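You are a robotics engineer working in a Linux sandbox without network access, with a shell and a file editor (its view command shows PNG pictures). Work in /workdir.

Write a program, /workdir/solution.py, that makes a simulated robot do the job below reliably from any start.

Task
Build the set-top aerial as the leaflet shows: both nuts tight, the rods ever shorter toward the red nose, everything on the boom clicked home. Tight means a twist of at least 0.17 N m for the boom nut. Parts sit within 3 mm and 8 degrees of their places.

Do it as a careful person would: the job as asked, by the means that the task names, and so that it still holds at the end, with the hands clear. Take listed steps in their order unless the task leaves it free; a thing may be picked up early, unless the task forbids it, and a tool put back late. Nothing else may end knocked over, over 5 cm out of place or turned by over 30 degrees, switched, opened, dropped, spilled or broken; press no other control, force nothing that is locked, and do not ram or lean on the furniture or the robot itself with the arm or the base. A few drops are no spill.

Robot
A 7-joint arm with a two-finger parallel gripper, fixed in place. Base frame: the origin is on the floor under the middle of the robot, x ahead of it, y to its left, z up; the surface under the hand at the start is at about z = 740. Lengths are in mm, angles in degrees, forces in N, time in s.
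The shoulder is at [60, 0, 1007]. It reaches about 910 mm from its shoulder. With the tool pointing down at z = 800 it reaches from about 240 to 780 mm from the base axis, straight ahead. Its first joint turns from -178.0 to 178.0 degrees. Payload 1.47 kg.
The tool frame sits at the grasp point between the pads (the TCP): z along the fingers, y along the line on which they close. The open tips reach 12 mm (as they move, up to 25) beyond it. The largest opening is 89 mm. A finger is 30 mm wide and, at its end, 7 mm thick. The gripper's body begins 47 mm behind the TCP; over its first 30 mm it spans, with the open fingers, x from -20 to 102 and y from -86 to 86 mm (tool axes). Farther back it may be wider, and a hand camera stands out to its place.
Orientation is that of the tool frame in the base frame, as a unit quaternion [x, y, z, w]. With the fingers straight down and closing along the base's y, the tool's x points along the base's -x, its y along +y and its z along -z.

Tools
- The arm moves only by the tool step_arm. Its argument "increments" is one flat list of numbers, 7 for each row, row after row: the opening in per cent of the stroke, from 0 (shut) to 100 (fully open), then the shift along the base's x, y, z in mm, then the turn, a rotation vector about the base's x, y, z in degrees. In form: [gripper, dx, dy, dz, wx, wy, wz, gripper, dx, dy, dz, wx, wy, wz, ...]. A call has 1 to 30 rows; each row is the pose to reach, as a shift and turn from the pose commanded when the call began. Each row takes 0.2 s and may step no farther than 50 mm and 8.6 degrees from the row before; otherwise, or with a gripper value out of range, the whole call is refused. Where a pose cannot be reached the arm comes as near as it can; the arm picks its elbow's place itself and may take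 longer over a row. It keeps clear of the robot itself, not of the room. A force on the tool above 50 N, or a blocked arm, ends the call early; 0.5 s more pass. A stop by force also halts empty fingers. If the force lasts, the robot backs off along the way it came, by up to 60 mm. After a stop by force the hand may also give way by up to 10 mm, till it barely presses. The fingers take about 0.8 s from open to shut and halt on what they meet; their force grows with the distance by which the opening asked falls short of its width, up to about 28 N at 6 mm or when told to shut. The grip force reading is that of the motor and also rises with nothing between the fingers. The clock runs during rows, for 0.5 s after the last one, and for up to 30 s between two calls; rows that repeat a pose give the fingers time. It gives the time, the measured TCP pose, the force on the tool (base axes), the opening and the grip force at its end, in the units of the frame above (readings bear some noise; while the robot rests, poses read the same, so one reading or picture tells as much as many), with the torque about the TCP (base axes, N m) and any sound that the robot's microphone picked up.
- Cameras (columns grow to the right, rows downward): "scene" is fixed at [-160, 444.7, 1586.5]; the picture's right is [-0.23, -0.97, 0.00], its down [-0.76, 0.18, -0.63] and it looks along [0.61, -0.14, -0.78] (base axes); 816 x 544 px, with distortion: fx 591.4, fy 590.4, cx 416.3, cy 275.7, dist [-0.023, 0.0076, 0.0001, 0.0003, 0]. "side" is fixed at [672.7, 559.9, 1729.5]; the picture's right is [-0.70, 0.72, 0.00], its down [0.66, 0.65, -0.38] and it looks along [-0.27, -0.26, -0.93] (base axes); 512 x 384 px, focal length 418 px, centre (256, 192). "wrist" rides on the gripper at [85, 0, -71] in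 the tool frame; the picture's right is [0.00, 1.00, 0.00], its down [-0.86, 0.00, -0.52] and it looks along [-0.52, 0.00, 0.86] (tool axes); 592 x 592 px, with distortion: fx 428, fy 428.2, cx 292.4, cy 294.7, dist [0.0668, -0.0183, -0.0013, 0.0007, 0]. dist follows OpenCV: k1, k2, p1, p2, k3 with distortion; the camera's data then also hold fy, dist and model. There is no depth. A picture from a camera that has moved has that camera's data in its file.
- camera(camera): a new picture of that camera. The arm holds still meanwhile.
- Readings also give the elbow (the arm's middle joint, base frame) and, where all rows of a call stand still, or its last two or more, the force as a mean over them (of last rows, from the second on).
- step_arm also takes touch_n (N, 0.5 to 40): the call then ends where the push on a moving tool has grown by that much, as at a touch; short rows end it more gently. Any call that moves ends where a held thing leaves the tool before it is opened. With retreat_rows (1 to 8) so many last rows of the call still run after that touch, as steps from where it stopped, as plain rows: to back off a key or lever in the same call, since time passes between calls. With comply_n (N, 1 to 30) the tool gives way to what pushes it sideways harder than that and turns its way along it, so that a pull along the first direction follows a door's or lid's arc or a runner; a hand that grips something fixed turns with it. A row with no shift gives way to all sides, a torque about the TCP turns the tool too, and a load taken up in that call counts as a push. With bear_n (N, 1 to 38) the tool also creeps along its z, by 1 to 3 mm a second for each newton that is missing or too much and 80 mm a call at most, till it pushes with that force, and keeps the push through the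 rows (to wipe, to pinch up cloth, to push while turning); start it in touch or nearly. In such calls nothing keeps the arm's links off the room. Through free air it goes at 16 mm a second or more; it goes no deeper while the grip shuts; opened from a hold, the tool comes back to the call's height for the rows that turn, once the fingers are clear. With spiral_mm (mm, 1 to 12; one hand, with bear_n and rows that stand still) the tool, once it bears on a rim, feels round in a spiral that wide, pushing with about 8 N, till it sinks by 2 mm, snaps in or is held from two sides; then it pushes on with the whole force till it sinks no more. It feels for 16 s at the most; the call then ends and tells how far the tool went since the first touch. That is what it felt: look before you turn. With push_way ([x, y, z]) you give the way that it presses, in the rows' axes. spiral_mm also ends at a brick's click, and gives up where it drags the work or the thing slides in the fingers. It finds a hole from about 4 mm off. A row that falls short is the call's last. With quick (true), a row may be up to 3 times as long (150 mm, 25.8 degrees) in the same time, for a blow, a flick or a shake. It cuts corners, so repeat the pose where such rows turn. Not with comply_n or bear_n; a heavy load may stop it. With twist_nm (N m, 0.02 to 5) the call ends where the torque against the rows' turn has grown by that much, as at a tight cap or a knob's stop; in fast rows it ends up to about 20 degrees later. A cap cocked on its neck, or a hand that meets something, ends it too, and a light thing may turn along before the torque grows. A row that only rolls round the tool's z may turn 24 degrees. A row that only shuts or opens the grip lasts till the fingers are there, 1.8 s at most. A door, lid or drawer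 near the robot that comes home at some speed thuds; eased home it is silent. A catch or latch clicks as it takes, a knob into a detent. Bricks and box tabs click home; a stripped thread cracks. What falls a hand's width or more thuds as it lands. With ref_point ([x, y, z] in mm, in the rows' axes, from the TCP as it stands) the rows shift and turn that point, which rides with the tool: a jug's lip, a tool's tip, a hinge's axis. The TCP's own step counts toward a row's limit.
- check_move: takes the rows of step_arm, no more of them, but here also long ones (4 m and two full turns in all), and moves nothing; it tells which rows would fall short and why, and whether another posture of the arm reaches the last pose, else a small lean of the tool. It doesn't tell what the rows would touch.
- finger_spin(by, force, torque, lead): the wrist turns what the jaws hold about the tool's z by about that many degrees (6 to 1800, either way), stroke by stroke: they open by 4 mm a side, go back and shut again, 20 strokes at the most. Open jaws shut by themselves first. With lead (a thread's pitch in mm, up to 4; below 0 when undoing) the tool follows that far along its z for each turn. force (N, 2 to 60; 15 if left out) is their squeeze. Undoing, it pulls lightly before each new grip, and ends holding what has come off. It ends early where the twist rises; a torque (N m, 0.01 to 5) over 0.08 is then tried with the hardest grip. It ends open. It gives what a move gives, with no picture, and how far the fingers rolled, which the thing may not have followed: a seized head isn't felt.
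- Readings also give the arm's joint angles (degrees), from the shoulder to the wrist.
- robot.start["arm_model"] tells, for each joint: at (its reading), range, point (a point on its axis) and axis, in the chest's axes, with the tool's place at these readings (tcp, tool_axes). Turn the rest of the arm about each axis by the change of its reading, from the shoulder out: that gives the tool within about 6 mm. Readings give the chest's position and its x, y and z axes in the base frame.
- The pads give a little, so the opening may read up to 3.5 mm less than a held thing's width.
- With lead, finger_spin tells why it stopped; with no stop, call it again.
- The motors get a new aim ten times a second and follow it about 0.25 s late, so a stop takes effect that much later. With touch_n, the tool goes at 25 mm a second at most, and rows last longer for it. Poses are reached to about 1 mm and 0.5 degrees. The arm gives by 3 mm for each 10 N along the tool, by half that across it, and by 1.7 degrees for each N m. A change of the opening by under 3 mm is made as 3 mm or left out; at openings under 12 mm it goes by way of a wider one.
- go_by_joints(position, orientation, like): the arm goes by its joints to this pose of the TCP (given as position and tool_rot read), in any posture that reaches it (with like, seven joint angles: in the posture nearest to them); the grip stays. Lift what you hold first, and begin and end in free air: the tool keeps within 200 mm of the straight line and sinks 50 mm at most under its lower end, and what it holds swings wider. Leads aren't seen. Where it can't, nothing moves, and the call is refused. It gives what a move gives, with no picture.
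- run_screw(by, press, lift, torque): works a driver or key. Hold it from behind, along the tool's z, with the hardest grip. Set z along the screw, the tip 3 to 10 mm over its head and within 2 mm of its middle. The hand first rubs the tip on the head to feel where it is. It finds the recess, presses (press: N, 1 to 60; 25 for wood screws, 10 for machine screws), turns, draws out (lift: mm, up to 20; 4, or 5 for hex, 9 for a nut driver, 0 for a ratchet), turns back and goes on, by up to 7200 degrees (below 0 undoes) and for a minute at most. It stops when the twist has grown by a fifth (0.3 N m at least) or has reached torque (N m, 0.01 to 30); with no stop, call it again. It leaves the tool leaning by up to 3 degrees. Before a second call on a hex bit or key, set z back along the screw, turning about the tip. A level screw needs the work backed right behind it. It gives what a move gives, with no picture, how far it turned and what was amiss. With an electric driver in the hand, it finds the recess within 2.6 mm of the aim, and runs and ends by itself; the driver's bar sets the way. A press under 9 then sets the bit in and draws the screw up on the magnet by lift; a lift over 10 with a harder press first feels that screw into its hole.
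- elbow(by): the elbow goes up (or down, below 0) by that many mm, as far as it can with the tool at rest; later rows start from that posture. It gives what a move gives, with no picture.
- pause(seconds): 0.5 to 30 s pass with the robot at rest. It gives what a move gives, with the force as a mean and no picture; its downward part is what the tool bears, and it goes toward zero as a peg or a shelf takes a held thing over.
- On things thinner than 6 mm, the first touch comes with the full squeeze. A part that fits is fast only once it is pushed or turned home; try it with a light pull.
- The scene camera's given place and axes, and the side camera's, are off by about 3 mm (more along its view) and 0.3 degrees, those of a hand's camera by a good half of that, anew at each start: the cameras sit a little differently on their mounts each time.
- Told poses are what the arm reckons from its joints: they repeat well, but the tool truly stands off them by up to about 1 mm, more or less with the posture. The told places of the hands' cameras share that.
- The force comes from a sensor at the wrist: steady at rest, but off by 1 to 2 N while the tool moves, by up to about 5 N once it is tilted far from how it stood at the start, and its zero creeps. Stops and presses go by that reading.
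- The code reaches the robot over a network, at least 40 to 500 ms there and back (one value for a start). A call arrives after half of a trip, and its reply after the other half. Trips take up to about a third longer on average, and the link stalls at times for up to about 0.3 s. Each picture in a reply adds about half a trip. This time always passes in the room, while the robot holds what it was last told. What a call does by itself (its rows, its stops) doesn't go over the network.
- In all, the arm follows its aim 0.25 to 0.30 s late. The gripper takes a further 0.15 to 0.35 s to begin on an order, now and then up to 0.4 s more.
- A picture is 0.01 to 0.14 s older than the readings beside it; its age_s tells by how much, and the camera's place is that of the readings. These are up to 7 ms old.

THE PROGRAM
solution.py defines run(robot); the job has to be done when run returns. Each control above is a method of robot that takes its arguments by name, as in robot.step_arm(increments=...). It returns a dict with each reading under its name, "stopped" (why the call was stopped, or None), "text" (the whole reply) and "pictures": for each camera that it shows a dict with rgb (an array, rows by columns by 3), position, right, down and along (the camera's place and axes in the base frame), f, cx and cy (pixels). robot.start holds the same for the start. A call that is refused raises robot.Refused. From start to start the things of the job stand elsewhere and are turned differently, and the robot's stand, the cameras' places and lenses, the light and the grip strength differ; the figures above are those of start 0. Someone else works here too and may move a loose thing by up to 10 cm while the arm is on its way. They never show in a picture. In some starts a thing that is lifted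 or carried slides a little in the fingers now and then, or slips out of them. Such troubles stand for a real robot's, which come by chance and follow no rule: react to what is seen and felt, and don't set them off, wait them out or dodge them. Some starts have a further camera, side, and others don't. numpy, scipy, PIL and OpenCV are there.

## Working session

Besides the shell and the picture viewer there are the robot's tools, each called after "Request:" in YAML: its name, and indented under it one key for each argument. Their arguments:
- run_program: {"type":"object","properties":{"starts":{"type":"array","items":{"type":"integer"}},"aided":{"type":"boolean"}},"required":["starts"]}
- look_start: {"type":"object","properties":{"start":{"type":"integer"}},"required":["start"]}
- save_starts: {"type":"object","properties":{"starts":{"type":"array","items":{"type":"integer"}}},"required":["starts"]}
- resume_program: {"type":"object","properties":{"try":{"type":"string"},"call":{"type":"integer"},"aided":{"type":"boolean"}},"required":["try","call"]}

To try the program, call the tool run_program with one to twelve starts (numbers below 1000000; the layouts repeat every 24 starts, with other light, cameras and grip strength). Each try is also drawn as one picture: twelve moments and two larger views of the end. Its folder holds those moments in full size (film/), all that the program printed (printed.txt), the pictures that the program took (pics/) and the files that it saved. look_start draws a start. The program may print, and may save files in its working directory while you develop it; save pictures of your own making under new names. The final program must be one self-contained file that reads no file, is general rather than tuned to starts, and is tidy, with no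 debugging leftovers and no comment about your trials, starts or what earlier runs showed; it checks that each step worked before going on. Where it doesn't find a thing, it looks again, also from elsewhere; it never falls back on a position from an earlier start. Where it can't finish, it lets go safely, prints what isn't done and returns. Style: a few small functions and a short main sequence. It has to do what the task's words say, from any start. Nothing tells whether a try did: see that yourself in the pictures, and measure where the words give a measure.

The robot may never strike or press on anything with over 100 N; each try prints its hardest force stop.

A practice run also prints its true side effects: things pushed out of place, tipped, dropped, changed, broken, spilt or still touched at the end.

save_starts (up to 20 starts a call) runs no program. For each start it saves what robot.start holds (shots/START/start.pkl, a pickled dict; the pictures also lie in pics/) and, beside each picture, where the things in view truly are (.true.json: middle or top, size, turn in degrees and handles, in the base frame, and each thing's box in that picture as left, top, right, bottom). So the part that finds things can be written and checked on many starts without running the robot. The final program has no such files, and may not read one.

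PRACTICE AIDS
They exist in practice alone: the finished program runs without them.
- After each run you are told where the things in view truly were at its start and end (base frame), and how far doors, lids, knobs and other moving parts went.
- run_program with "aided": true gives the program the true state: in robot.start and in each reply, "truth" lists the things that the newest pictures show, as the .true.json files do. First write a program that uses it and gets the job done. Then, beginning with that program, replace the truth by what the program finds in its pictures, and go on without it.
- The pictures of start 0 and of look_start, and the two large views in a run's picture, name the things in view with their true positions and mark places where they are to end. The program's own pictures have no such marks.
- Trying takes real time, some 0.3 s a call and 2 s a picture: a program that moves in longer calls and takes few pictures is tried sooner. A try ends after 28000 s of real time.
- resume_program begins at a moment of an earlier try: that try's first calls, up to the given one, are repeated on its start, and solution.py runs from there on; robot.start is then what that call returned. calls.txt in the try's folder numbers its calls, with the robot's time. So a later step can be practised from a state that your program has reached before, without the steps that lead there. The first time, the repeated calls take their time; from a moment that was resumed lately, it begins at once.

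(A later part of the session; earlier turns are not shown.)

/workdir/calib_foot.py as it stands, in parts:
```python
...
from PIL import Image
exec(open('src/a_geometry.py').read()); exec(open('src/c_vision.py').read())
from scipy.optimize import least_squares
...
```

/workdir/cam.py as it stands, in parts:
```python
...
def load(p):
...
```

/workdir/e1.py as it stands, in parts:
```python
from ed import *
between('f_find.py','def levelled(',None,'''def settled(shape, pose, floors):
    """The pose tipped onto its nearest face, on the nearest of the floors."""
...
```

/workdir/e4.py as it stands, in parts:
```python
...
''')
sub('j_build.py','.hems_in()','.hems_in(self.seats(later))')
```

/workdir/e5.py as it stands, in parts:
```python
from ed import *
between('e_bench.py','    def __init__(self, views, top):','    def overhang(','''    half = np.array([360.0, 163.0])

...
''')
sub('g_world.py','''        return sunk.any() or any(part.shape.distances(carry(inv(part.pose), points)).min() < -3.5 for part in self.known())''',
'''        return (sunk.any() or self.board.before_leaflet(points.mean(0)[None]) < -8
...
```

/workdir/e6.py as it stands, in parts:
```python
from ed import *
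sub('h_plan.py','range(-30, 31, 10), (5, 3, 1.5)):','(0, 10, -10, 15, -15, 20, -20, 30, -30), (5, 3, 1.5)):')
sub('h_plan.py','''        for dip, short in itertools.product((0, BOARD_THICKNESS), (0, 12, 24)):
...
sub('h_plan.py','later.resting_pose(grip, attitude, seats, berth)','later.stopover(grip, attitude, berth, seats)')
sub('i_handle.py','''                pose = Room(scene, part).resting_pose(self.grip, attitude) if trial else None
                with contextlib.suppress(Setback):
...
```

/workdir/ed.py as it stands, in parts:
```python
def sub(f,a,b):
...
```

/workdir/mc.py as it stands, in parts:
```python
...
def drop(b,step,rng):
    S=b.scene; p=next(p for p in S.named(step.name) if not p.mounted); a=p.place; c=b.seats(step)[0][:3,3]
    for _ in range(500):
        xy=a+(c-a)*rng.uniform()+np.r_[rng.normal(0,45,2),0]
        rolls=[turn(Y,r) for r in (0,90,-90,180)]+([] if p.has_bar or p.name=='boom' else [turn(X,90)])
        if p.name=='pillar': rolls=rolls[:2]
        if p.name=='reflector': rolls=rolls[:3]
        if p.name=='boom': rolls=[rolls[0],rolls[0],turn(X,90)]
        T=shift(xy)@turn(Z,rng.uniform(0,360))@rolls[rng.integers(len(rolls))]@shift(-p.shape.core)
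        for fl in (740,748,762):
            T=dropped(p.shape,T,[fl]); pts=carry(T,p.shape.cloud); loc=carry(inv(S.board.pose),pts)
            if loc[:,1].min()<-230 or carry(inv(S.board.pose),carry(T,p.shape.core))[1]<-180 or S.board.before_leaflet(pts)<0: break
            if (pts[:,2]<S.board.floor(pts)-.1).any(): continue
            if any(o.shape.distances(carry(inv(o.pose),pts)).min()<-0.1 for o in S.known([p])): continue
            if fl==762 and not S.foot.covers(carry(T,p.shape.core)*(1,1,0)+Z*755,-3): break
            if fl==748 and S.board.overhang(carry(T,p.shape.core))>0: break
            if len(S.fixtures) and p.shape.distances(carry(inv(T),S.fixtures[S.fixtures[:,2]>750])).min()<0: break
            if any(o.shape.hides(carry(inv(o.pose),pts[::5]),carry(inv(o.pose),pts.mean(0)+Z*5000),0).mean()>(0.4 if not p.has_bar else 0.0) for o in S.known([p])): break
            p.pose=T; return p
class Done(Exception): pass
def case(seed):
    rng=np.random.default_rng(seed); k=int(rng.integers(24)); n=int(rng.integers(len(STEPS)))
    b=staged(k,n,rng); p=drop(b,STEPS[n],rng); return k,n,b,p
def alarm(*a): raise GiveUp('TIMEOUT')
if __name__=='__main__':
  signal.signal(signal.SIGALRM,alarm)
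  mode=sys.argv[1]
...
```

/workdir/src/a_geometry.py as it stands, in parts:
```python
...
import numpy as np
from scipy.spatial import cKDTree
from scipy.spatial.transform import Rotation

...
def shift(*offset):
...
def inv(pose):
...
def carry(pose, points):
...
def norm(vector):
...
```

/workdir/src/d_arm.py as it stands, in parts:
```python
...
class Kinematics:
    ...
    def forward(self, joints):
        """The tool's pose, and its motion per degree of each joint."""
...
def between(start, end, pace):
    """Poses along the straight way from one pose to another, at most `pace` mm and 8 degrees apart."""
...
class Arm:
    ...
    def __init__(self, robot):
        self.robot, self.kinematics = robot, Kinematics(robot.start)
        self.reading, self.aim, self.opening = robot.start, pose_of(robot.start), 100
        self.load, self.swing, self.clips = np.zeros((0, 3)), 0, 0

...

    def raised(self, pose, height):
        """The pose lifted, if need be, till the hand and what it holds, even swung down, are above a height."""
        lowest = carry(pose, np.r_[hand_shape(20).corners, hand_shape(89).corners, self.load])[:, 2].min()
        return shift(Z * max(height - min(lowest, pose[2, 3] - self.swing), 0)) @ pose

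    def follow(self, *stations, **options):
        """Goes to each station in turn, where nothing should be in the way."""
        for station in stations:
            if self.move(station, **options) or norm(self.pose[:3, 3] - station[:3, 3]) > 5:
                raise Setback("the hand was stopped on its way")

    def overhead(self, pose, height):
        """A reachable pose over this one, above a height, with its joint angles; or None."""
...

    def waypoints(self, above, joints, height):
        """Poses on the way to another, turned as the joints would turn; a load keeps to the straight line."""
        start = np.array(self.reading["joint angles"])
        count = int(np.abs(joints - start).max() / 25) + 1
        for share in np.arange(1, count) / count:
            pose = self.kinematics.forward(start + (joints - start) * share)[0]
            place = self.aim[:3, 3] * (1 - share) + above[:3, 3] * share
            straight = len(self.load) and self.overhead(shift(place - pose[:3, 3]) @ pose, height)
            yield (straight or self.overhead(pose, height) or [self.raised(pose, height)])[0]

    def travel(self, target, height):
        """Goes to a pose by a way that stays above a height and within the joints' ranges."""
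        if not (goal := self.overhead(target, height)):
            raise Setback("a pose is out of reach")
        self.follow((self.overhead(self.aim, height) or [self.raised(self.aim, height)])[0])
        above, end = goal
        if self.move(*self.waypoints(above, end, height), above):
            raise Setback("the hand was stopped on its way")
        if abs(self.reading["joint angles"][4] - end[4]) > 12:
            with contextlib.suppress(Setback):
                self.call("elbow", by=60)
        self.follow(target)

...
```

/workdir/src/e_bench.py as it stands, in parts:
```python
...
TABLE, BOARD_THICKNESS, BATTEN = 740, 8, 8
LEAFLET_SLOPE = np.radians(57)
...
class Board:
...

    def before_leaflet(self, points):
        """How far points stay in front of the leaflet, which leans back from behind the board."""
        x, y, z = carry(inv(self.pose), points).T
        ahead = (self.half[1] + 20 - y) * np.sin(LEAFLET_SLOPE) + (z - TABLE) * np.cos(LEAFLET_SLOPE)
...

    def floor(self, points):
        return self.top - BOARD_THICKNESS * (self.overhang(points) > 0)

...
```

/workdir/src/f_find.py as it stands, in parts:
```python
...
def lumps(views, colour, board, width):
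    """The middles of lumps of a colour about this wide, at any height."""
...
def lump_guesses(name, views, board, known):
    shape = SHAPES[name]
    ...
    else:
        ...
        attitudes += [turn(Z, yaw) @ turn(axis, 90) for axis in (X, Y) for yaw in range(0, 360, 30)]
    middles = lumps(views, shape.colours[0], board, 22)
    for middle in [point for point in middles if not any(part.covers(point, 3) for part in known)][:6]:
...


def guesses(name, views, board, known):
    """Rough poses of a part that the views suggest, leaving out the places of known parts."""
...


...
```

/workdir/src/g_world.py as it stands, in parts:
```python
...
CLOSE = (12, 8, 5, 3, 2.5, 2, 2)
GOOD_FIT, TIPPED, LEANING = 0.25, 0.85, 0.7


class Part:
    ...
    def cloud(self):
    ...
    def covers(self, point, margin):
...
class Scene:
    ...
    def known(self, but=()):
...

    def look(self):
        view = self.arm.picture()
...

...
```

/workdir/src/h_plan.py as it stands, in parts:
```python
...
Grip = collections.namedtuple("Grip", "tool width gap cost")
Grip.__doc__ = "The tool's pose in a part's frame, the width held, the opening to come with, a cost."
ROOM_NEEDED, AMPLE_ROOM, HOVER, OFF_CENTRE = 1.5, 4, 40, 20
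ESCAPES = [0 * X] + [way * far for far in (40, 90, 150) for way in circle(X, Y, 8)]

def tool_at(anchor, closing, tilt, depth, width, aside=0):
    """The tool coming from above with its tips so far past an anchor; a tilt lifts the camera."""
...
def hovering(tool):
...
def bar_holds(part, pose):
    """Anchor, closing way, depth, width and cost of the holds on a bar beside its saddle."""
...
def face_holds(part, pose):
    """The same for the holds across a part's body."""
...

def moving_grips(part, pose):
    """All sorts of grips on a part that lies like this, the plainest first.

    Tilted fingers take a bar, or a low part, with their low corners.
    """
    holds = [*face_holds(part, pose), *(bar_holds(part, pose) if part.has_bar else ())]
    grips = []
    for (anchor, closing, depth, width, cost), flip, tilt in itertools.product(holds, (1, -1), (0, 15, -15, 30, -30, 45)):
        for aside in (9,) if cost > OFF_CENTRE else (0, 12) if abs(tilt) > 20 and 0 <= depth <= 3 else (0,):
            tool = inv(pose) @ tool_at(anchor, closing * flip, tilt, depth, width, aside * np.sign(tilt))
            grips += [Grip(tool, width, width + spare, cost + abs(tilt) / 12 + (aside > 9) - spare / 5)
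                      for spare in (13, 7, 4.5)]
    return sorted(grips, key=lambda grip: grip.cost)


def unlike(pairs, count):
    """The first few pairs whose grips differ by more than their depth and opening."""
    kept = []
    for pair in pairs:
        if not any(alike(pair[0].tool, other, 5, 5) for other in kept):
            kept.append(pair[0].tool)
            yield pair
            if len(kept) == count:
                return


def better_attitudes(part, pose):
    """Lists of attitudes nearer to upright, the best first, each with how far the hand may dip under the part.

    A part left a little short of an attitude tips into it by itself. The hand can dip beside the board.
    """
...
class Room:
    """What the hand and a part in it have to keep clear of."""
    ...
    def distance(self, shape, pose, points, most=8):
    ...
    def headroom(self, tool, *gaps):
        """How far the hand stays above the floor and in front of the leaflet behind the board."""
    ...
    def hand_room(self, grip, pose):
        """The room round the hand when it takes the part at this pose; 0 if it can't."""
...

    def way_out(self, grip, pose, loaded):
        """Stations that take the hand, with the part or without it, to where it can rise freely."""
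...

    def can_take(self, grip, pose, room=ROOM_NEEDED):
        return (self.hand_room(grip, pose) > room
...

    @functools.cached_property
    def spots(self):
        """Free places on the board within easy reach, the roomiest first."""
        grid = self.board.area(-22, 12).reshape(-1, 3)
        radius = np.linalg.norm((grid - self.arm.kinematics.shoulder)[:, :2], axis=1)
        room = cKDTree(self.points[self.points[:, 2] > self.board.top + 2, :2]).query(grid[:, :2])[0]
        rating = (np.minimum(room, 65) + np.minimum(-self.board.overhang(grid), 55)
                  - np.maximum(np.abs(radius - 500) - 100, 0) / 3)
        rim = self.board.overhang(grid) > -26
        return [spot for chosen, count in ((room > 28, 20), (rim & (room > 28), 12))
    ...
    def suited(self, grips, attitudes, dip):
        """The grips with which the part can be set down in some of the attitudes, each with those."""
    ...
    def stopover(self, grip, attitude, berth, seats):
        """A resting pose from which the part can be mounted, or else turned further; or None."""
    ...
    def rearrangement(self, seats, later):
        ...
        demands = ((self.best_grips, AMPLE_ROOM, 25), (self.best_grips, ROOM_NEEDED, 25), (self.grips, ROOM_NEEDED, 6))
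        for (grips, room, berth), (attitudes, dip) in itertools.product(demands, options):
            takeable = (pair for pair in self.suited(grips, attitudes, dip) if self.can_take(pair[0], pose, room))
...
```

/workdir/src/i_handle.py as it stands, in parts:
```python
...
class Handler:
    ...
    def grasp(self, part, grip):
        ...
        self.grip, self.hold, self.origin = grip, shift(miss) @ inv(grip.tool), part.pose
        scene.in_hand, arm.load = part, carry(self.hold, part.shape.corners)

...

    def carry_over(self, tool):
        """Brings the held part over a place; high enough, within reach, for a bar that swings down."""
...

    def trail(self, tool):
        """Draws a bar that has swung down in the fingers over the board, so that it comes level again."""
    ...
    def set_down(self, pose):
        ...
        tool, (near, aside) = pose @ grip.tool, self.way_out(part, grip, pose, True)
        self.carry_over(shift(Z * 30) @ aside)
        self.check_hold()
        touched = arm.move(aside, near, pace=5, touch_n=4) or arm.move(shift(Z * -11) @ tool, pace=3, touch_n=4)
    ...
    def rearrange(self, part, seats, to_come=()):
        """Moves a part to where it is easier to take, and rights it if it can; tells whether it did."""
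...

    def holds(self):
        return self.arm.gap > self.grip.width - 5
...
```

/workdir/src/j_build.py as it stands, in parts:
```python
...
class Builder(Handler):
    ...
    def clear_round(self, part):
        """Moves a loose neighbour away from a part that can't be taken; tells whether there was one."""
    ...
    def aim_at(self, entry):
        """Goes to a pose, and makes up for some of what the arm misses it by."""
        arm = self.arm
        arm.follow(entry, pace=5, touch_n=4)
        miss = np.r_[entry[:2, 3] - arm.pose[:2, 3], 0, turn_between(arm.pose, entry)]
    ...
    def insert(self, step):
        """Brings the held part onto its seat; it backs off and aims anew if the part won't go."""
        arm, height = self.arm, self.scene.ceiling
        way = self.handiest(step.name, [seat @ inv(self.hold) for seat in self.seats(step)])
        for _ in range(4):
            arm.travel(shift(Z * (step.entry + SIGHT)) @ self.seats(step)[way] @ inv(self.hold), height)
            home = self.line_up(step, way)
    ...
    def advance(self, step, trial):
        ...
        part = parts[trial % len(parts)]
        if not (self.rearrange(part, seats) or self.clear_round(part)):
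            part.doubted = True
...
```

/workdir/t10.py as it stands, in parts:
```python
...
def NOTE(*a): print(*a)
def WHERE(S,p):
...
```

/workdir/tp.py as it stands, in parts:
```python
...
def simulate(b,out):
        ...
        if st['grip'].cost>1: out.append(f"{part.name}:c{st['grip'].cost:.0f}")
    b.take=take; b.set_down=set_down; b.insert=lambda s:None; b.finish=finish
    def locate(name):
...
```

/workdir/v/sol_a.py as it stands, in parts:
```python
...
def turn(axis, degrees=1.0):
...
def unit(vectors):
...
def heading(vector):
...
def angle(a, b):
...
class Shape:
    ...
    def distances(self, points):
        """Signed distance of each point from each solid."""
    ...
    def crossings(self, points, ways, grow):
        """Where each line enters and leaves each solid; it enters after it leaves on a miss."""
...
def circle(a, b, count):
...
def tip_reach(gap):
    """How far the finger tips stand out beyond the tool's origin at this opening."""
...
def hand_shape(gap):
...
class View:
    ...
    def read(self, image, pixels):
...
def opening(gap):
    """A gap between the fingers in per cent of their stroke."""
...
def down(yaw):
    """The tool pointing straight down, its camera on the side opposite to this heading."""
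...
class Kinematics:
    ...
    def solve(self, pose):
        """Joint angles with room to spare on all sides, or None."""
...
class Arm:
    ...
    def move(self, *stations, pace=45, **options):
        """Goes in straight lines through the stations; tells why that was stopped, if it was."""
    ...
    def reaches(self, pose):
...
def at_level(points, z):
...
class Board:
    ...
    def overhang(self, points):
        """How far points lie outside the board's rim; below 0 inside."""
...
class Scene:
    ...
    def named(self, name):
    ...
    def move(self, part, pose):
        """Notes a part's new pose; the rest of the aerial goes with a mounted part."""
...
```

```bash
cd /workdir; cp -r src v/src_025; cat > e.py <<'EOF'
from ed import *
sub('a_geometry.py','from scipy.spatial import cKDTree\n','from scipy.spatial import cKDTree, distance_matrix\n')
sub('a_geometry.py','''    @functools.cached_property
    def edges(self):''','''    @functools.cached_property
    def sparse(self):
        """The corners, and a few of the cloud's points."""
        return np.r_[self.corners, self.cloud[np.unique(self.cloud // 14, axis=0, return_index=True)[1]]]

    @functools.cached_property
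    def edges(self):''')
sub('d_arm.py','self.load, self.swing, self.clips = np.zeros((0, 3)), 0, 0','self.load, self.clips = np.zeros((0, 3)), 0')
between('d_arm.py','    def raised(self','    def follow(','''    def raised(self, pose, height):
        """The pose lifted, if need be, till the hand and its load are above a height: a number, or a relief."""
        body = carry(pose, np.r_[hand_shape(20).sparse, hand_shape(89).corners, self.load])
        return shift(Z * ((height(body) if callable(height) else height) - body[:, 2]).max(initial=0)) @ pose

''')
between('d_arm.py','    def waypoints(self','    def travel(','''    def waypoints(self, above, joints, height):
        """Poses on the way to another, turned as the joints would turn; a load keeps low and to the straight line."""
        start, loaded = np.array(self.reading["joint angles"]), len(self.load) > 0
        middle = self.load.mean(0) if loaded else 0 * X
        first, last = carry(self.aim, middle), carry(above, middle)
        first[2] = last[2] = min(first[2], last[2])
        turning = np.abs(joints - start).max()
        count = int(max(turning / 7, norm(last - first) / 30) if loaded else turning / 25) + 1
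        for share in np.arange(1, count) / count:
            pose = self.kinematics.forward(start + (joints - start) * share)[0]
            straight = shift(first + (last - first) * share - carry(pose, middle)) @ pose
            yield ((loaded and self.overhead(straight, height))
                   or self.overhead(pose, height) or [self.raised(pose, height)])[0]

''')
between('e_bench.py','    def before_leaflet(self','    def floor(self','''    def leaflet(self, points):
        """The height, under each point, of the slope on which the leaflet leans back from behind the board."""
        x, y, _ = carry(inv(self.pose), points).T
        return np.where(np.abs(x) < 260, TABLE + (y - self.half[1] - 20) * np.tan(LEAFLET_SLOPE), 0)

    def before_leaflet(self, points):
        """How far points stay in front of the leaflet."""
        return (points[:, 2] - self.leaflet(points)).min() * np.cos(LEAFLET_SLOPE)

''')
sub('g_world.py','''    def look(self):''','''    def relief(self, points):
        """The height that a carried point keeps: low over the board, and in gentle slopes over taller things."""
        low = self.board.top + LOW_CARRY
        tall = np.concatenate([carry(part.pose, part.shape.sparse) for part in self.known()]) + Z * 14
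        tall = tall[tall[:, 2] > low]
        slopes = tall[:, 2] - 1.2 * np.maximum(distance_matrix(points[:, :2], tall[:, :2]) - 25, 0)
        return np.maximum(slopes.max(1, initial=low), self.board.leaflet(points))

    def look(self):''')
sub('g_world.py','GOOD_FIT, TIPPED, LEANING = 0.25, 0.85, 0.7\n','GOOD_FIT, TIPPED, LEANING = 0.25, 0.85, 0.7\nLOW_CARRY = 44\n')
between('i_handle.py','    def carry_over(self','    def trail(','')
sub('i_handle.py','        self.carry_over(shift(Z * 30) @ aside)\n','        arm.travel((arm.overhead(aside, scene.relief) or [aside])[0], scene.relief)\n')
sub('i_handle.py','carry(self.hold, part.shape.corners)','carry(self.hold, part.shape.sparse)')
sub('j_build.py','''        arm, height = self.arm, self.scene.ceiling
''','''        arm = self.arm
''')
sub('j_build.py','@ inv(self.hold), height)','@ inv(self.hold), self.scene.relief)')
between('f_find.py','    middles = lumps(views','def guesses(','''    for colour in dict.fromkeys(shape.colours):
        solid, middles = shape.middles[shape.colours == colour][0], lumps(views, colour, board, 22)
        for middle in [point for point in middles if not any(part.covers(point, 3) for part in known)][:6]:
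            yield from (shift(middle) @ attitude @ shift(-solid) for attitude in attitudes
                        if colour == shape.colours[0] or attitude[2, 2] < -0.5)


''')
sub('h_plan.py','''        rim = self.board''','''        if self.part:
            rating -= np.linalg.norm(grid - self.part.place, axis=1) / 14
        rim = self.board''')
EOF
python3 e.py; cat tb.py; cat ed.py; python3 - <<'EOF'
import scipy; print(scipy.__version__)
import time,numpy as np
from scipy.spatial import distance_matrix
from scipy.spatial.distance import cdist
a=np.random.rand(1200,2); b=np.random.rand(900,2)
for f in (distance_matrix,cdist):
    t=time.time(); f(a,b); print(time.time()-t)
EOF
```

```text
exec(open('off.py').read())
def builder(run,k,upto):
    st=pickle.load(open(f'shots/{k%24}/start.pkl','rb')); sc=pickle.load(open(glob.glob(f'runs/{run}*/scene.pkl')[0],'rb'))
    b=Builder(type('R0',(),{'start':st})); S=b.scene
    S.board=Board.__new__(Board); S.board.__dict__=sc['board']; S.fixtures=sc['fixtures']; S.mounting=sc['mounting']; S.tone=sc['tone']
    for p,(n,T,f) in zip(S.parts,sc['parts']): p.pose=T; p.flat=f
    for s in STEPS[:upto]:
        p=next(p for p in S.named(s.name) if not p.mounted); p.pose=b.seats(s)[0]; p.mounted=True
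    return b
def sub(f,a,b):
    f='/workdir/src/'+f; s=open(f).read(); assert s.count(a)==1,(f,s.count(a),a); open(f,'w').write(s.replace(a,b))
def between(f,a,b,new):
    f='/workdir/src/'+f; s=open(f).read(); i=s.index(a); j=s.index(b,i) if b else len(s); open(f,'w').write(s[:i]+new+s[j:])
1.16.1
0.03457498550415039
0.0035185813903808594
```

```bash
cd /workdir; python3 - <<'EOF'
from ed import *
sub('a_geometry.py','from scipy.spatial import cKDTree, distance_matrix\n','from scipy.spatial import cKDTree\nfrom scipy.spatial.distance import cdist\n')
sub('g_world.py','distance_matrix(points','cdist(points')
s=open('mc.py').read()
s=s.replace("xy=a+(c-a)*rng.uniform()+np.r_[rng.normal(0,45,2),0]","xy=a+(c-a)*rng.uniform()+np.r_[rng.normal(0,45,2),0] if not NEAR[0] else c+np.r_[rng.normal(0,35,2),0]")
s=s.replace("def case(seed):\n","NEAR=[0]\ndef case(seed):\n    NEAR[0]=seed>=1000\n")
s=s.replace("n=int(rng.integers(len(STEPS)))\n","n=int(rng.integers(len(STEPS)))\n    if seed>=2000: n=int(rng.choice([0,1,3,4,5,6]))\n")
s=s.replace("mean()>(0.4 if not p.has_bar else 0.0)","mean()>(1.4 if not p.has_bar else 0.0)")
open('mc.py','w').write(s)
EOF
export OPENBLAS_NUM_THREADS=1; (timeout 560 python3 mc.py d $(seq 2000 2 2120) > v/mc0.txt 2>&1 &) ; timeout 560 python3 mc.py d $(seq 2001 2 2120) > v/mc1.txt 2>&1; sleep 5; cat v/mc0.txt v/mc1.txt | wc -l; grep -hE "FAIL|TIMEOUT|could not|Error" v/mc0.txt v/mc1.txt | cut -c1-130
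```

```text
115
2012 L20 n3 nut tilt90 u-159 v44 z760 yaw46 3s FAIL nut tilt 90 at [-159.   44.  760.]
2016 L5 n4 nut tilt0 u127 v41 z770 yaw-123 6s FAIL nut tilt 0 at [127.  41. 770.]
2020 L0 n5 box tilt90 u-179 v68 z760 yaw46 2s FAIL box tilt 90 at [-179.   68.  760.]
2028 L13 n3 nut tilt90 u-79 v43 z774 yaw-117 5s FAIL nut tilt 90 at [-79.  43. 774.]
2036 L4 n3 nut tilt180 u-92 v83 z752 yaw128 3s FAIL nut tilt 180 at [-92.  83. 752.]
2054 L16 n3 nut tilt90 u-72 v7 z774 yaw222 5s FAIL nut tilt 90 at [-72.   7. 774.]
2058 L13 n3 nut tilt90 u-91 v44 z774 yaw79 5s FAIL nut tilt 90 at [-91.  44. 774.]
2060 L3 n5 box tilt180 u-160 v24 z756 yaw113 6s FAIL box tilt 180 at [-160.   24.  756.]
2066 L21 n6 lid tilt180 u-164 v40 z752 yaw175 1s FAIL lid tilt 180 at [-164.   40.  752.]
2086 L9 n6 lid tilt0 u-190 v47 z758 yaw-125 3s rod 240 0>0 L30>30 @[-218 -105] | FAIL lid tilt 0 at [-190.   47.  758.]
2092 L22 n3 nut tilt90 u-133 v17 z774 yaw218 5s FAIL nut tilt 90 at [-133.   17.  774.]
2096 L23 n6 lid tilt90 u-165 v39 z760 yaw-129 2s FAIL lid tilt 90 at [-165.   39.  760.]
2100 L23 n5 box tilt0 u-131 v39 z787 yaw62 2s FAIL box tilt 0 at [-131.   39.  787.]
2015 L19 n3 nut tilt90 u-126 v4 z774 yaw-77 5s FAIL nut tilt 90 at [-126.    4.  774.]
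2025 L10 n6 lid tilt90 u-118 v-0 z774 yaw119 3s FAIL lid tilt 90 at [-118.   -0.  774.]
2037 L20 n5 box tilt180 u-76 v38 z770 yaw31 8s FAIL box tilt 180 at [-76.  38. 770.]
2057 L15 n5 box tilt90 u-163 v45 z765 yaw111 3s FAIL box tilt 90 at [-163.   45.  765.]
2071 L7 n3 nut tilt90 u-85 v49 z774 yaw17 6s FAIL nut tilt 90 at [-85.  49. 774.]
2073 L7 n4 nut tilt90 u56 v15 z774 yaw-106 5s FAIL nut tilt 90 at [ 56.  15. 774.]
2075 L13 n6 lid tilt180 u-182 v-0 z752 yaw190 2s rod 240 0>0 L30>30 @[-194  -81] | FAIL lid tilt 180 at [-182.   -0.  752.]
2081 L14 n4 nut tilt90 u130 v46 z774 yaw-64 5s FAIL nut tilt 90 at [130.  46. 774.]
2083 L9 n4 nut tilt0 u72 v38 z770 yaw159 7s FAIL nut tilt 0 at [ 72.  38. 770.]
2093 L6 n6 lid tilt0 u-117 v64 z772 yaw-59 2s FAIL lid tilt 0 at [-117.   64.  772.]
2097 L3 n5 box tilt180 u-179 v30 z756 yaw-76 58s FAIL box tilt 180 at [-179.   30.  756.]
2111 L21 n3 nut tilt0 u-162 v12 z756 yaw-47 5s FAIL nut tilt 0 at [-162.   12.  756.]
2113 L21 n3 nut tilt90 u-60 v49 z774 yaw139 6s FAIL nut tilt 90 at [-60.  49. 774.]
```

```bash
cd /workdir; cat > e.py <<'EOF'
from ed import *
between('h_plan.py','def moving_grips(','def unlike(','''def moving_grips(part, pose):
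    """All sorts of grips on a part that lies like this, the plainest first.

    Tilted fingers take a bar with their low corners; where there is no room, their edges take any part.
    """
    holds = [*face_holds(part, pose), *(bar_holds(part, pose) if part.has_bar else ())]
    grips, to_part = [], inv(pose)
    for (anchor, closing, depth, width, cost), flip, tilt in itertools.product(holds, (1, -1), TILTS):
        for aside in (9 * np.sign(tilt),) if cost > OFF_CENTRE else (0, 11, -11):
            tool = to_part @ tool_at(anchor, closing * flip, tilt, depth, width, aside)
            grips += [Grip(tool, width, width + spare, cost + abs(tilt) / 12 + 4 * (abs(aside) > 9) - spare / 5)
                      for spare in (13, 7, 4.5)]
    return sorted(grips, key=lambda grip: grip.cost)


def pushers(part, way):
    """Grips that hold nothing: a finger tip low behind a part, to push it this way. An open hand reaches under things."""
    base = part.cloud[:, 2].min()
    for lean, side, yaw, gap in itertools.product((0, 25, 45, -20), (0, 25, -25), (90, 270, 0, 180), (0, 55)):
        if not gap or (lean > 0 and yaw % 180):
            hand, tool = hand_shape(gap), turn(Z, heading(way)) @ turn(Y, -lean) @ turn(X, side) @ down(yaw)
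            tip = carry(tool, (0, -np.sign(tool[2, 1]) * gap * 0.56, tip_reach(gap)))
            tool = shift(*(part.place - tip)[:2], base + 3 - carry(tool, hand.corners)[:, 2].min()) @ tool
            enter, leave = hand.crossings(carry(inv(tool), part.cloud), -way[None] @ tool[:3, :3], 0)
            contacts = np.where(leave > enter, enter, np.inf).min(1)
            if contacts.min() < 10 and part.cloud[contacts.argmin(), 2] < base + 22:
                yield Grip(inv(part.pose) @ shift(way * (contacts.min() - RUN_UP)) @ tool, gap, gap, 0)


''')
sub('h_plan.py','ROOM_NEEDED, AMPLE_ROOM, HOVER, OFF_CENTRE = 1.5, 4, 40, 20\n','ROOM_NEEDED, AMPLE_ROOM, HOVER, OFF_CENTRE, RUN_UP = 1.5, 4, 40, 20, 4\nTILTS = (0, 15, -15, 30, -30, 45)\n')
between('h_plan.py','    def way_out(self, grip','    def can_take(','''    @functools.cached_property
    def apart(self):
        """The points that the part doesn't touch as it lies."""
        return self.points[self.part.shape.distances(carry(inv(self.part.pose), self.points)).min(1) > 2]

    def clear(self, grip, loaded, points, *stations):
        """Whether the hand, with the part or without it, can go through these stations."""
        hand = hand_shape(grip.width if loaded else grip.gap)
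        return all(self.distance(hand, step, points) > ROOM_NEEDED
                   and (not loaded or self.distance(self.part.shape, step @ inv(grip.tool), self.apart) > 0.5)
                   for a, b in zip(stations, stations[1:]) for step in between(a, b, 12))

    def way_out(self, grip, pose, loaded):
        """Stations that take the hand, with the part or without it, to where it can rise freely."""
        tool, points = pose @ grip.tool, self.points if loaded else np.r_[self.points, carry(pose, self.part.shape.cloud)]
        clear = functools.partial(self.clear, grip, loaded, points)
        for first in (shift(Z * 5) @ tool, shift(Z * 2) @ tool) if loaded else (hovering(tool),):
            for aside in ESCAPES if clear(tool, first) else ():
                out = shift(aside) @ first
                if (clear(first, out, self.arm.raised(out, self.ceiling)) and self.arm.reaches(out)
                        and (top := self.arm.overhead(out, self.ceiling + 30)) and clear(out, top[0])):
                    return first, out
        return None

''')
between('h_plan.py','        for (grips, room, berth), (attitudes, dip)','',
'''        verdicts = {}

        def takeable(grip, room):
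            if id(grip) not in verdicts:
                verdicts[id(grip)] = self.hand_room(grip, pose) if self.can_take(grip, pose) else 0
            return verdicts[id(grip)] > room

        for (grips, room, berth), (attitudes, dip) in itertools.product(demands, options):
            pairs = (pair for pair in self.suited(grips, attitudes, dip) if takeable(pair[0], room))
            for grip, choice in unlike(pairs, 12 if dip else 6):
                for attitude in choice:
                    if (rest := later.stopover(grip, attitude, berth, seats)) is not None:
                        return grip, rest
        return None

    def slides(self):
        """The shifts that the part is free to make on what it lies on, and that leave it more in the open; best first."""
        part, foot, base = self.part, self.scene.foot, self.part.cloud[:, 2].min()
        things, rated = cKDTree(self.points[self.points[:, 2] > base + 3, :2]), []

        def openness(place):
            radius = norm((place - self.arm.kinematics.shoulder)[:2])
            return min(things.query(place[:2])[0], 45) - max(radius - 560, 0) / 5

        for way in circle(X, Y, 16):
            for far in range(5, 101, 5):
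                place = part.place + way * far
                if (self.distance(part.shape, shift(way * far + Z * 1.5) @ part.pose, self.apart) < 0.5
                        or self.board.overhang(place) > max(self.board.overhang(part.place), -25)
                        or (base > self.board.top + 9 and not foot.covers(at_level(place, foot.place[2]), -5))):
                    break
                rated.append((openness(place) - openness(part.place) - far / 20, way * far))
        return [slide for gain, slide in sorted(rated, key=lambda pair: -pair[0]) if gain > 3]

    def shove(self):
        """A finger's pose behind the part, and a shift that pushes the part further into the open; or None."""
        pose, ready = self.part.pose, {}
        for slide in self.slides():
            way = unit(slide).round(4)
            if tuple(way) not in ready:
                ready[tuple(way)] = [grip for grip in pushers(self.part, way)
                                     if self.hand_room(grip, pose) and self.way_out(grip, pose, False)]
            for grip in ready[tuple(way)]:
                end = shift(slide + way * RUN_UP) @ pose @ grip.tool
                if (self.clear(grip, False, self.points, pose @ grip.tool, end) and self.arm.reaches(end)
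                        and self.headroom(end, grip.gap) > ROOM_NEEDED):
                    return grip, slide
        return None
''')
sub('i_handle.py','''    def holds(self):''','''    def shove(self, part):
        """Pushes a part that can't be taken into the open with a finger; tells whether there was a way to."""
        arm = self.arm
        if not (plan := Room(self.scene, part).shove()):
            return False
        grip, slide = plan
        start, (hover, aside) = part.pose @ grip.tool, self.way_out(part, grip, part.pose, False)
        NOTE("shove", part.name, WHERE(self.scene, part), "lean", round(angle(start[:3, 2], -Z)), grip.gap, carry(turn(Z, 45), slide).round())
        arm.opening, self.last_grasp = opening(grip.gap), start
        arm.travel(aside, self.scene.ceiling)
        part.doubted = True
        if stopped := arm.move(hover, start, pace=5, touch_n=4):
            self.scene.failed_grasps.append(start)
        else:
            stopped = arm.move(shift(slide + unit(slide) * RUN_UP) @ start, pace=4, touch_n=5)
            part.pose = shift((arm.pose - start)[:3, 3] * (1, 1, 0) - unit(slide) * RUN_UP) @ part.pose
            arm.move(start, pace=10)
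        NOTE("shoved", stopped)
        arm.follow(hover, aside, pace=15)
        return True

    def holds(self):''')
sub('j_build.py','if not (self.rearrange(part, seats) or self.clear_round(part)):','if not (self.rearrange(part, seats) or self.clear_round(part) or self.shove(part)):')
s=open('tp.py').read()
s=s.replace("    b.take=take;","""    def shove(part):
        if not (plan:=Room(S,part).shove()): return False
        g,sl=plan; out.append(f"SHOVE L{angle((part.pose@g.tool)[:3,2],-Z):.0f} g{g.gap} {carry(turn(Z,45),sl)[:2].round()}"); part.pose=shift(sl)@part.pose; return True
    b.shove=shove; b.take=take;""")
open('tp.py','w').write(s)
EOF
python3 e.py; export OPENBLAS_NUM_THREADS=1; A=$(grep -hE "FAIL" v/mc0.txt | cut -d' ' -f1); B=$(grep -hE "FAIL" v/mc1.txt | cut -d' ' -f1); (timeout 560 python3 mc.py d $A > v/mc2.txt 2>&1 &) ; timeout 560 python3 mc.py d $B > v/mc3.txt 2>&1; sleep 15; cat v/mc2.txt v/mc3.txt | cut -c1-230
```

```text
2012 L20 n3 nut tilt90 u-159 v44 z760 yaw46 6s SHOVE L50 g55 [ 0. 10.] | FAIL nut tilt 90 at [-159.   54.  760.]
2016 L5 n4 nut tilt0 u127 v41 z770 yaw-123 4s FAIL nut tilt 0 at [127.  41. 770.]
2020 L0 n5 box tilt90 u-179 v68 z760 yaw46 3s SHOVE L25 g0 [2. 5.] | box 90>8 L15>67 @[-59 -81]
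2028 L13 n3 nut tilt90 u-79 v43 z774 yaw-117 7s SHOVE L50 g55 [-4.  9.] | nut 90>8 L15>67 @[-49 -81]
2036 L4 n3 nut tilt180 u-92 v83 z752 yaw128 3s nut 180>180 L15>15 @[-50 -81] | nut 180>114 L0>66 @[-42 -81] | nut 90>0 L30>60 @[-50 -81]
2054 L16 n3 nut tilt90 u-72 v7 z774 yaw222 6s FAIL nut tilt 90 at [-72.   7. 774.]
2058 L13 n3 nut tilt90 u-91 v44 z774 yaw79 3s nut 90>90 L15>15 @[-58 -81] | nut 90>0 L30>60 @[-50 -81]
2060 L3 n5 box tilt180 u-160 v24 z756 yaw113 7s SHOVE L35 g0 [ 0. 20.] | SHOVE L50 g55 [ 0. 15.] | box 180>102 L0>78 @[ 322 -114] | box 90>0 L30>60 @[ 58 -93]
2066 L21 n6 lid tilt180 u-164 v40 z752 yaw175 2s SHOVE L50 g55 [ 0. 25.] | FAIL lid tilt 180 at [-164.   65.  752.]
2086 L9 n6 lid tilt0 u-190 v47 z758 yaw-125 7s rod 240 0>0 L30>30 @[-218 -105] | SHOVE L35 g55 [ 0. 30.] | FAIL lid tilt 0 at [-190.   77.  758.]
2092 L22 n3 nut tilt90 u-133 v17 z774 yaw218 4s FAIL nut tilt 90 at [-133.   17.  774.]
2096 L23 n6 lid tilt90 u-165 v39 z760 yaw-129 6s SHOVE L35 g55 [-8. 18.] | SHOVE L50 g55 [ 0. 15.] | FAIL lid tilt 90 at [-173.   72.  760.]
2100 L23 n5 box tilt0 u-131 v39 z787 yaw62 3s SHOVE L35 g0 [0. 5.] | FAIL box tilt 0 at [-131.   44.  787.]
2015 L19 n3 nut tilt90 u-126 v4 z774 yaw-77 2s nut 90>90 L15>15 @[-177  -53] | nut 90>0 L30>60 @[-170  -57]
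2025 L10 n6 lid tilt90 u-118 v-0 z774 yaw119 1s lid 90>90 L15>15 @[-59 -76] | lid 90>0 L30>60 @[-50 -81]
2037 L20 n5 box tilt180 u-76 v38 z770 yaw31 5s FAIL box tilt 180 at [-76.  38. 770.]
2057 L15 n5 box tilt90 u-163 v45 z765 yaw111 4s SHOVE L45 g55 [ 0. 20.] | box 90>90 L15>15 @[-50 -56] | box 90>0 L15>75 @[-50 -81]
2071 L7 n3 nut tilt90 u-85 v49 z774 yaw17 2s nut 90>8 L15>67 @[-49 -81]
2073 L7 n4 nut tilt90 u56 v15 z774 yaw-106 6s FAIL nut tilt 90 at [ 56.  15. 774.]
2075 L13 n6 lid tilt180 u-182 v-0 z752 yaw190 4s rod 240 0>0 L30>30 @[-194  -81] | SHOVE L25 g0 [ 10. -23.] | lid 180>122 L15>73 @[-189 -145] | lid 90>0 L30>60 @[ -50 -105]
2081 L14 n4 nut tilt90 u130 v46 z774 yaw-64 4s nut 90>90 L15>15 @[ 183 -109] | nut 90>0 L30>60 @[ 190 -105]
2083 L9 n4 nut tilt0 u72 v38 z770 yaw159 8s SHOVE L45 g55 [ 8. 18.] | nut 0>0 L15>15 @[-50 -81]
2093 L6 n6 lid tilt0 u-117 v64 z772 yaw-59 1s lid 0>0 L15>15 @[-50 -81]
2097 L3 n5 box tilt180 u-179 v30 z756 yaw-76 10s SHOVE L35 g0 [-8. 18.] | box 180>102 L15>63 @[-26 -81] | box 90>0 L30>60 @[-50 -81]
2111 L21 n3 nut tilt0 u-162 v12 z756 yaw-47 6s SHOVE L25 g55 [ -0. -10.] | FAIL nut tilt 0 at [-162.    2.  756.]
2113 L21 n3 nut tilt90 u-60 v49 z774 yaw139 9s SHOVE L45 g55 [2. 5.] | nut 90>0 L30>60 @[-86 -69]
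```

```bash
cd /workdir; export OPENBLAS_NUM_THREADS=1; cat > mcd.py <<'EOF'
import sys; A=sys.argv[1:]; sys.argv=['x']
exec(open('mc.py').read().split("if __name__=='__main__':\n  signal")[0])
ims=[]
for seed in map(int,A):
    k,n,b,p=case(seed); S=b.scene
    b.make_way=lambda s:False; b.to_do=lambda: [] if p.mounted else [STEPS[n]]
    for o in S.named(p.name):
        if o is not p and not o.mounted: o.pose=None
    S.parts=[o for o in S.parts if o.pose is not None]; simulate(b,[])
    R=Room(S,p); pose=p.pose; t=time.time()
    g1=R.grips
    g2=[g for g in g1 if R.distance(hand_shape(g.gap),g.tool,p.shape.cloud)>=ROOM_NEEDED and R.distance(hand_shape(g.width),g.tool,p.shape.cloud)>=-1]
    rooms=[R.distance(hand_shape(g.gap),pose@g.tool,R.points) for g in g2]
    g3=[g for g,r in zip(g2,rooms) if r>ROOM_NEEDED]; g4=[g for g in g3[::2] if b.arm.reaches(pose@g.tool)]
    g5=[g for g in g4[:60] if R.way_out(g,pose,False)]; g6=[g for g in g5[:20] if R.way_out(g,pose,True)]
    sl=R.slides(); ways={tuple(unit(s).round(3)) for s in sl}; ps=[g for w in ways for g in pushers(p,np.array(w))]
    p1=[g for g in ps if R.distance(hand_shape(g.gap),pose@g.tool,R.points)>1.5 and R.headroom(pose@g.tool,g.gap)>1.5]; p2=[g for g in p1 if b.arm.reaches(pose@g.tool)]; p3=[g for g in p2 if R.way_out(g,pose,False)]
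    print(seed,p.name,'R',round(norm((p.place-b.arm.kinematics.shoulder)[:2])),'grips',len(g1),'own',len(g2),'room',len(g3),f'(best {max(rooms,default=0):.1f})','reach/2',len(g4),'in',len(g5),'out',len(g6),'| slides',len(sl),len(ways),'push',len(ps),len(p1),len(p2),len(p3),flush=True)
    im=np.full((300,380,3),255,np.uint8); c=carry(inv(S.board.pose),p.place)
    for o in sorted(S.known([p]),key=lambda o:o.pose[2,3])+[p]:
        q=carry(inv(S.board.pose),o.cloud)
        for u,v,z in q[np.argsort(q[:,2])]: cv2.circle(im,(int(190+1.5*(u-c[0])),int(150-1.5*(v-c[1]))),2,(255,0,0) if o is p else (int(np.clip(220-2.2*(z-748),0,255)),)*3,-1)
    cv2.putText(im,str(seed),(3,14),0,.5,(0,0,255)); ims.append(im)
while len(ims)%4: ims.append(ims[0]*0)
Image.fromarray(np.vstack([np.hstack(ims[i:i+4]) for i in range(0,len(ims),4)])).save('v/p.png')
EOF
python3 mcd.py 2012 2016 2054 2066 2086 2092 2096 2100 2037 2073 2111
```

```text
2012 nut R 631 grips 1702 own 1702 room 5 (best 2.5) reach/2 1 in 0 out 0 | slides 41 6 push 328 23 14 12
2016 nut R 651 grips 4824 own 4824 room 10 (best 2.6) reach/2 0 in 0 out 0 | slides 14 4 push 232 2 2 2
2054 nut R 552 grips 3662 own 3662 room 17 (best 4.1) reach/2 0 in 0 out 0 | slides 34 10 push 530 97 48 46
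2066 lid R 582 grips 60 own 60 room 0 (best -1.3) reach/2 0 in 0 out 0 | slides 22 6 push 358 6 4 4
2086 lid R 705 grips 384 own 384 room 0 (best 1.3) reach/2 0 in 0 out 0 | slides 0 0 push 0 0 0 0
2092 nut R 518 grips 3648 own 3648 room 0 (best -2.7) reach/2 0 in 0 out 0 | slides 5 1 push 36 7 6 2
2096 lid R 578 grips 936 own 936 room 0 (best 1.4) reach/2 0 in 0 out 0 | slides 6 4 push 210 5 2 2
2100 box R 543 grips 1080 own 1080 room 0 (best -0.7) reach/2 0 in 0 out 0 | slides 10 4 push 112 16 9 8
2037 box R 594 grips 1020 own 1020 room 0 (best -0.8) reach/2 0 in 0 out 0 | slides 65 10 push 372 64 21 20
2073 nut R 562 grips 3648 own 3648 room 13 (best 3.8) reach/2 1 in 1 out 0 | slides 73 12 push 630 123 57 52
2111 nut R 521 grips 1512 own 1512 room 0 (best 0.5) reach/2 0 in 0 out 0 | slides 64 7 push 406 22 11 9
```

View /workdir/v/p.png

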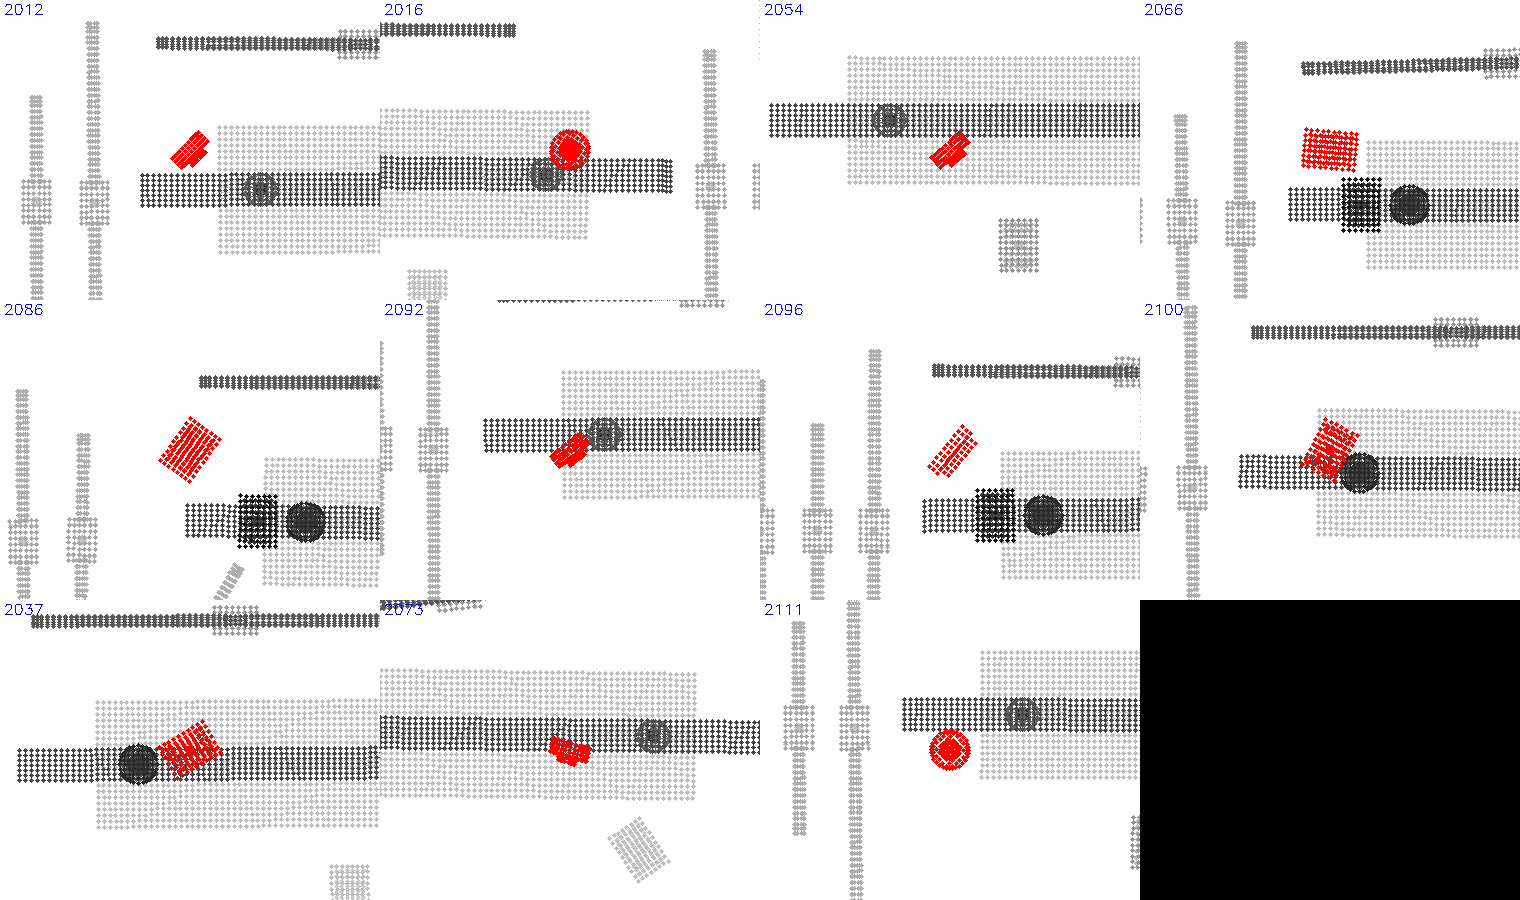

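```bash
cd /workdir; export OPENBLAS_NUM_THREADS=1; cat > t14.py <<'EOF'
import sys; A=sys.argv[1:]; sys.argv=['x']
exec(open('mc.py').read().split("if __name__=='__main__':\n  signal")[0])
for seed in map(int,A):
    k,n,b,p=case(seed); S=b.scene; R=Room(S,p); pose=p.pose
    g3=[g for g in R.grips if R.distance(hand_shape(g.gap),pose@g.tool,R.points)>1.5]
    K=b.arm.kinematics; print(K.limits.tolist()); J=JOINT_ROOM.copy(); 
    for g in g3[::2][:9]:
        JOINT_ROOM[:]=-500; q=K.solve(pose@g.tool); JOINT_ROOM[:]=J
        print(seed,carry(turn(Z,45),(pose@g.tool)[:3,2]).round(2),None if q is None else q.round(), b.arm.reaches(pose@g.tool))
EOF
python3 t14.py 2054 2016 2073
```

```text
[[-175.0, 175.0], [-116.0, 118.0], [-175.0, 175.0], [-3.0, 181.0], [-175.0, 175.0], [-95.0, 178.0], [-175.0, 175.0]]
2054 [-0.17  0.52 -0.84] [ 50.  21.   0. 127.  96.   7.  45.] False
2054 [-0.17  0.52 -0.84] [ 50.  21.   0. 127.  96.   7.  45.] False
2054 [-0.17  0.52 -0.84] [ 50.  21.   0. 127.  96.   7.  45.] False
2054 [ 0.19  0.52 -0.84] [  42.   20.    0.  128.  -92.    9. -139.] False
2054 [-0.17  0.52 -0.84] [ 50.  20.   0. 128.  96.   7.  45.] False
2054 [-0.17  0.52 -0.84] [ 50.  20.   0. 128.  96.   7.  45.] False
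2054 [-0.34  0.65 -0.68] [  41.   20.    0.  131.  119.   26. -165.] False
2054 [-0.17  0.52 -0.84] [  50.   20.    0.  128.   96.    7. -135.] False
2054 [ 0.19  0.52 -0.84] [ 42.  20.   0. 129. -92.   9.  40.] False
[[-175.0, 175.0], [-116.0, 118.0], [-175.0, 175.0], [-3.0, 181.0], [-175.0, 175.0], [-95.0, 178.0], [-175.0, 175.0]]
2016 [-0.01 -0.26 -0.97] None False
2016 [-0.08 -0.25 -0.97] None False
2016 [-0.01 -0.26 -0.97] None False
2016 [-0.08 -0.25 -0.97] None False
2016 [-0.01 -0.26 -0.97] None False
[[-175.0, 175.0], [-116.0, 118.0], [-175.0, 175.0], [-3.0, 181.0], [-175.0, 175.0], [-95.0, 178.0], [-175.0, 175.0]]
2073 [ 0.14  0.48 -0.87] [ 45.  21.   0. 128. -76.   9. -90.] False
2073 [ 0.14  0.48 -0.87] [ 45.  21.   0. 128. -76.   9. -90.] False
2073 [ 0.14  0.48 -0.87] [ 45.  21.   0. 128. -76.   9. -90.] False
2073 [ 0.14  0.48 -0.87] [ 46.  21.   0. 128. -75.   9. -90.] False
2073 [ 0.38  0.63 -0.68] [  56.   22.    0.  127. -104.   30.  116.] True
2073 [ 0.14  0.48 -0.87] [ 46.  21.   0. 128. -75.   9.  90.] False
2073 [ 0.14  0.48 -0.87] [ 46.  21.   0. 128. -75.   9.  90.] False
```

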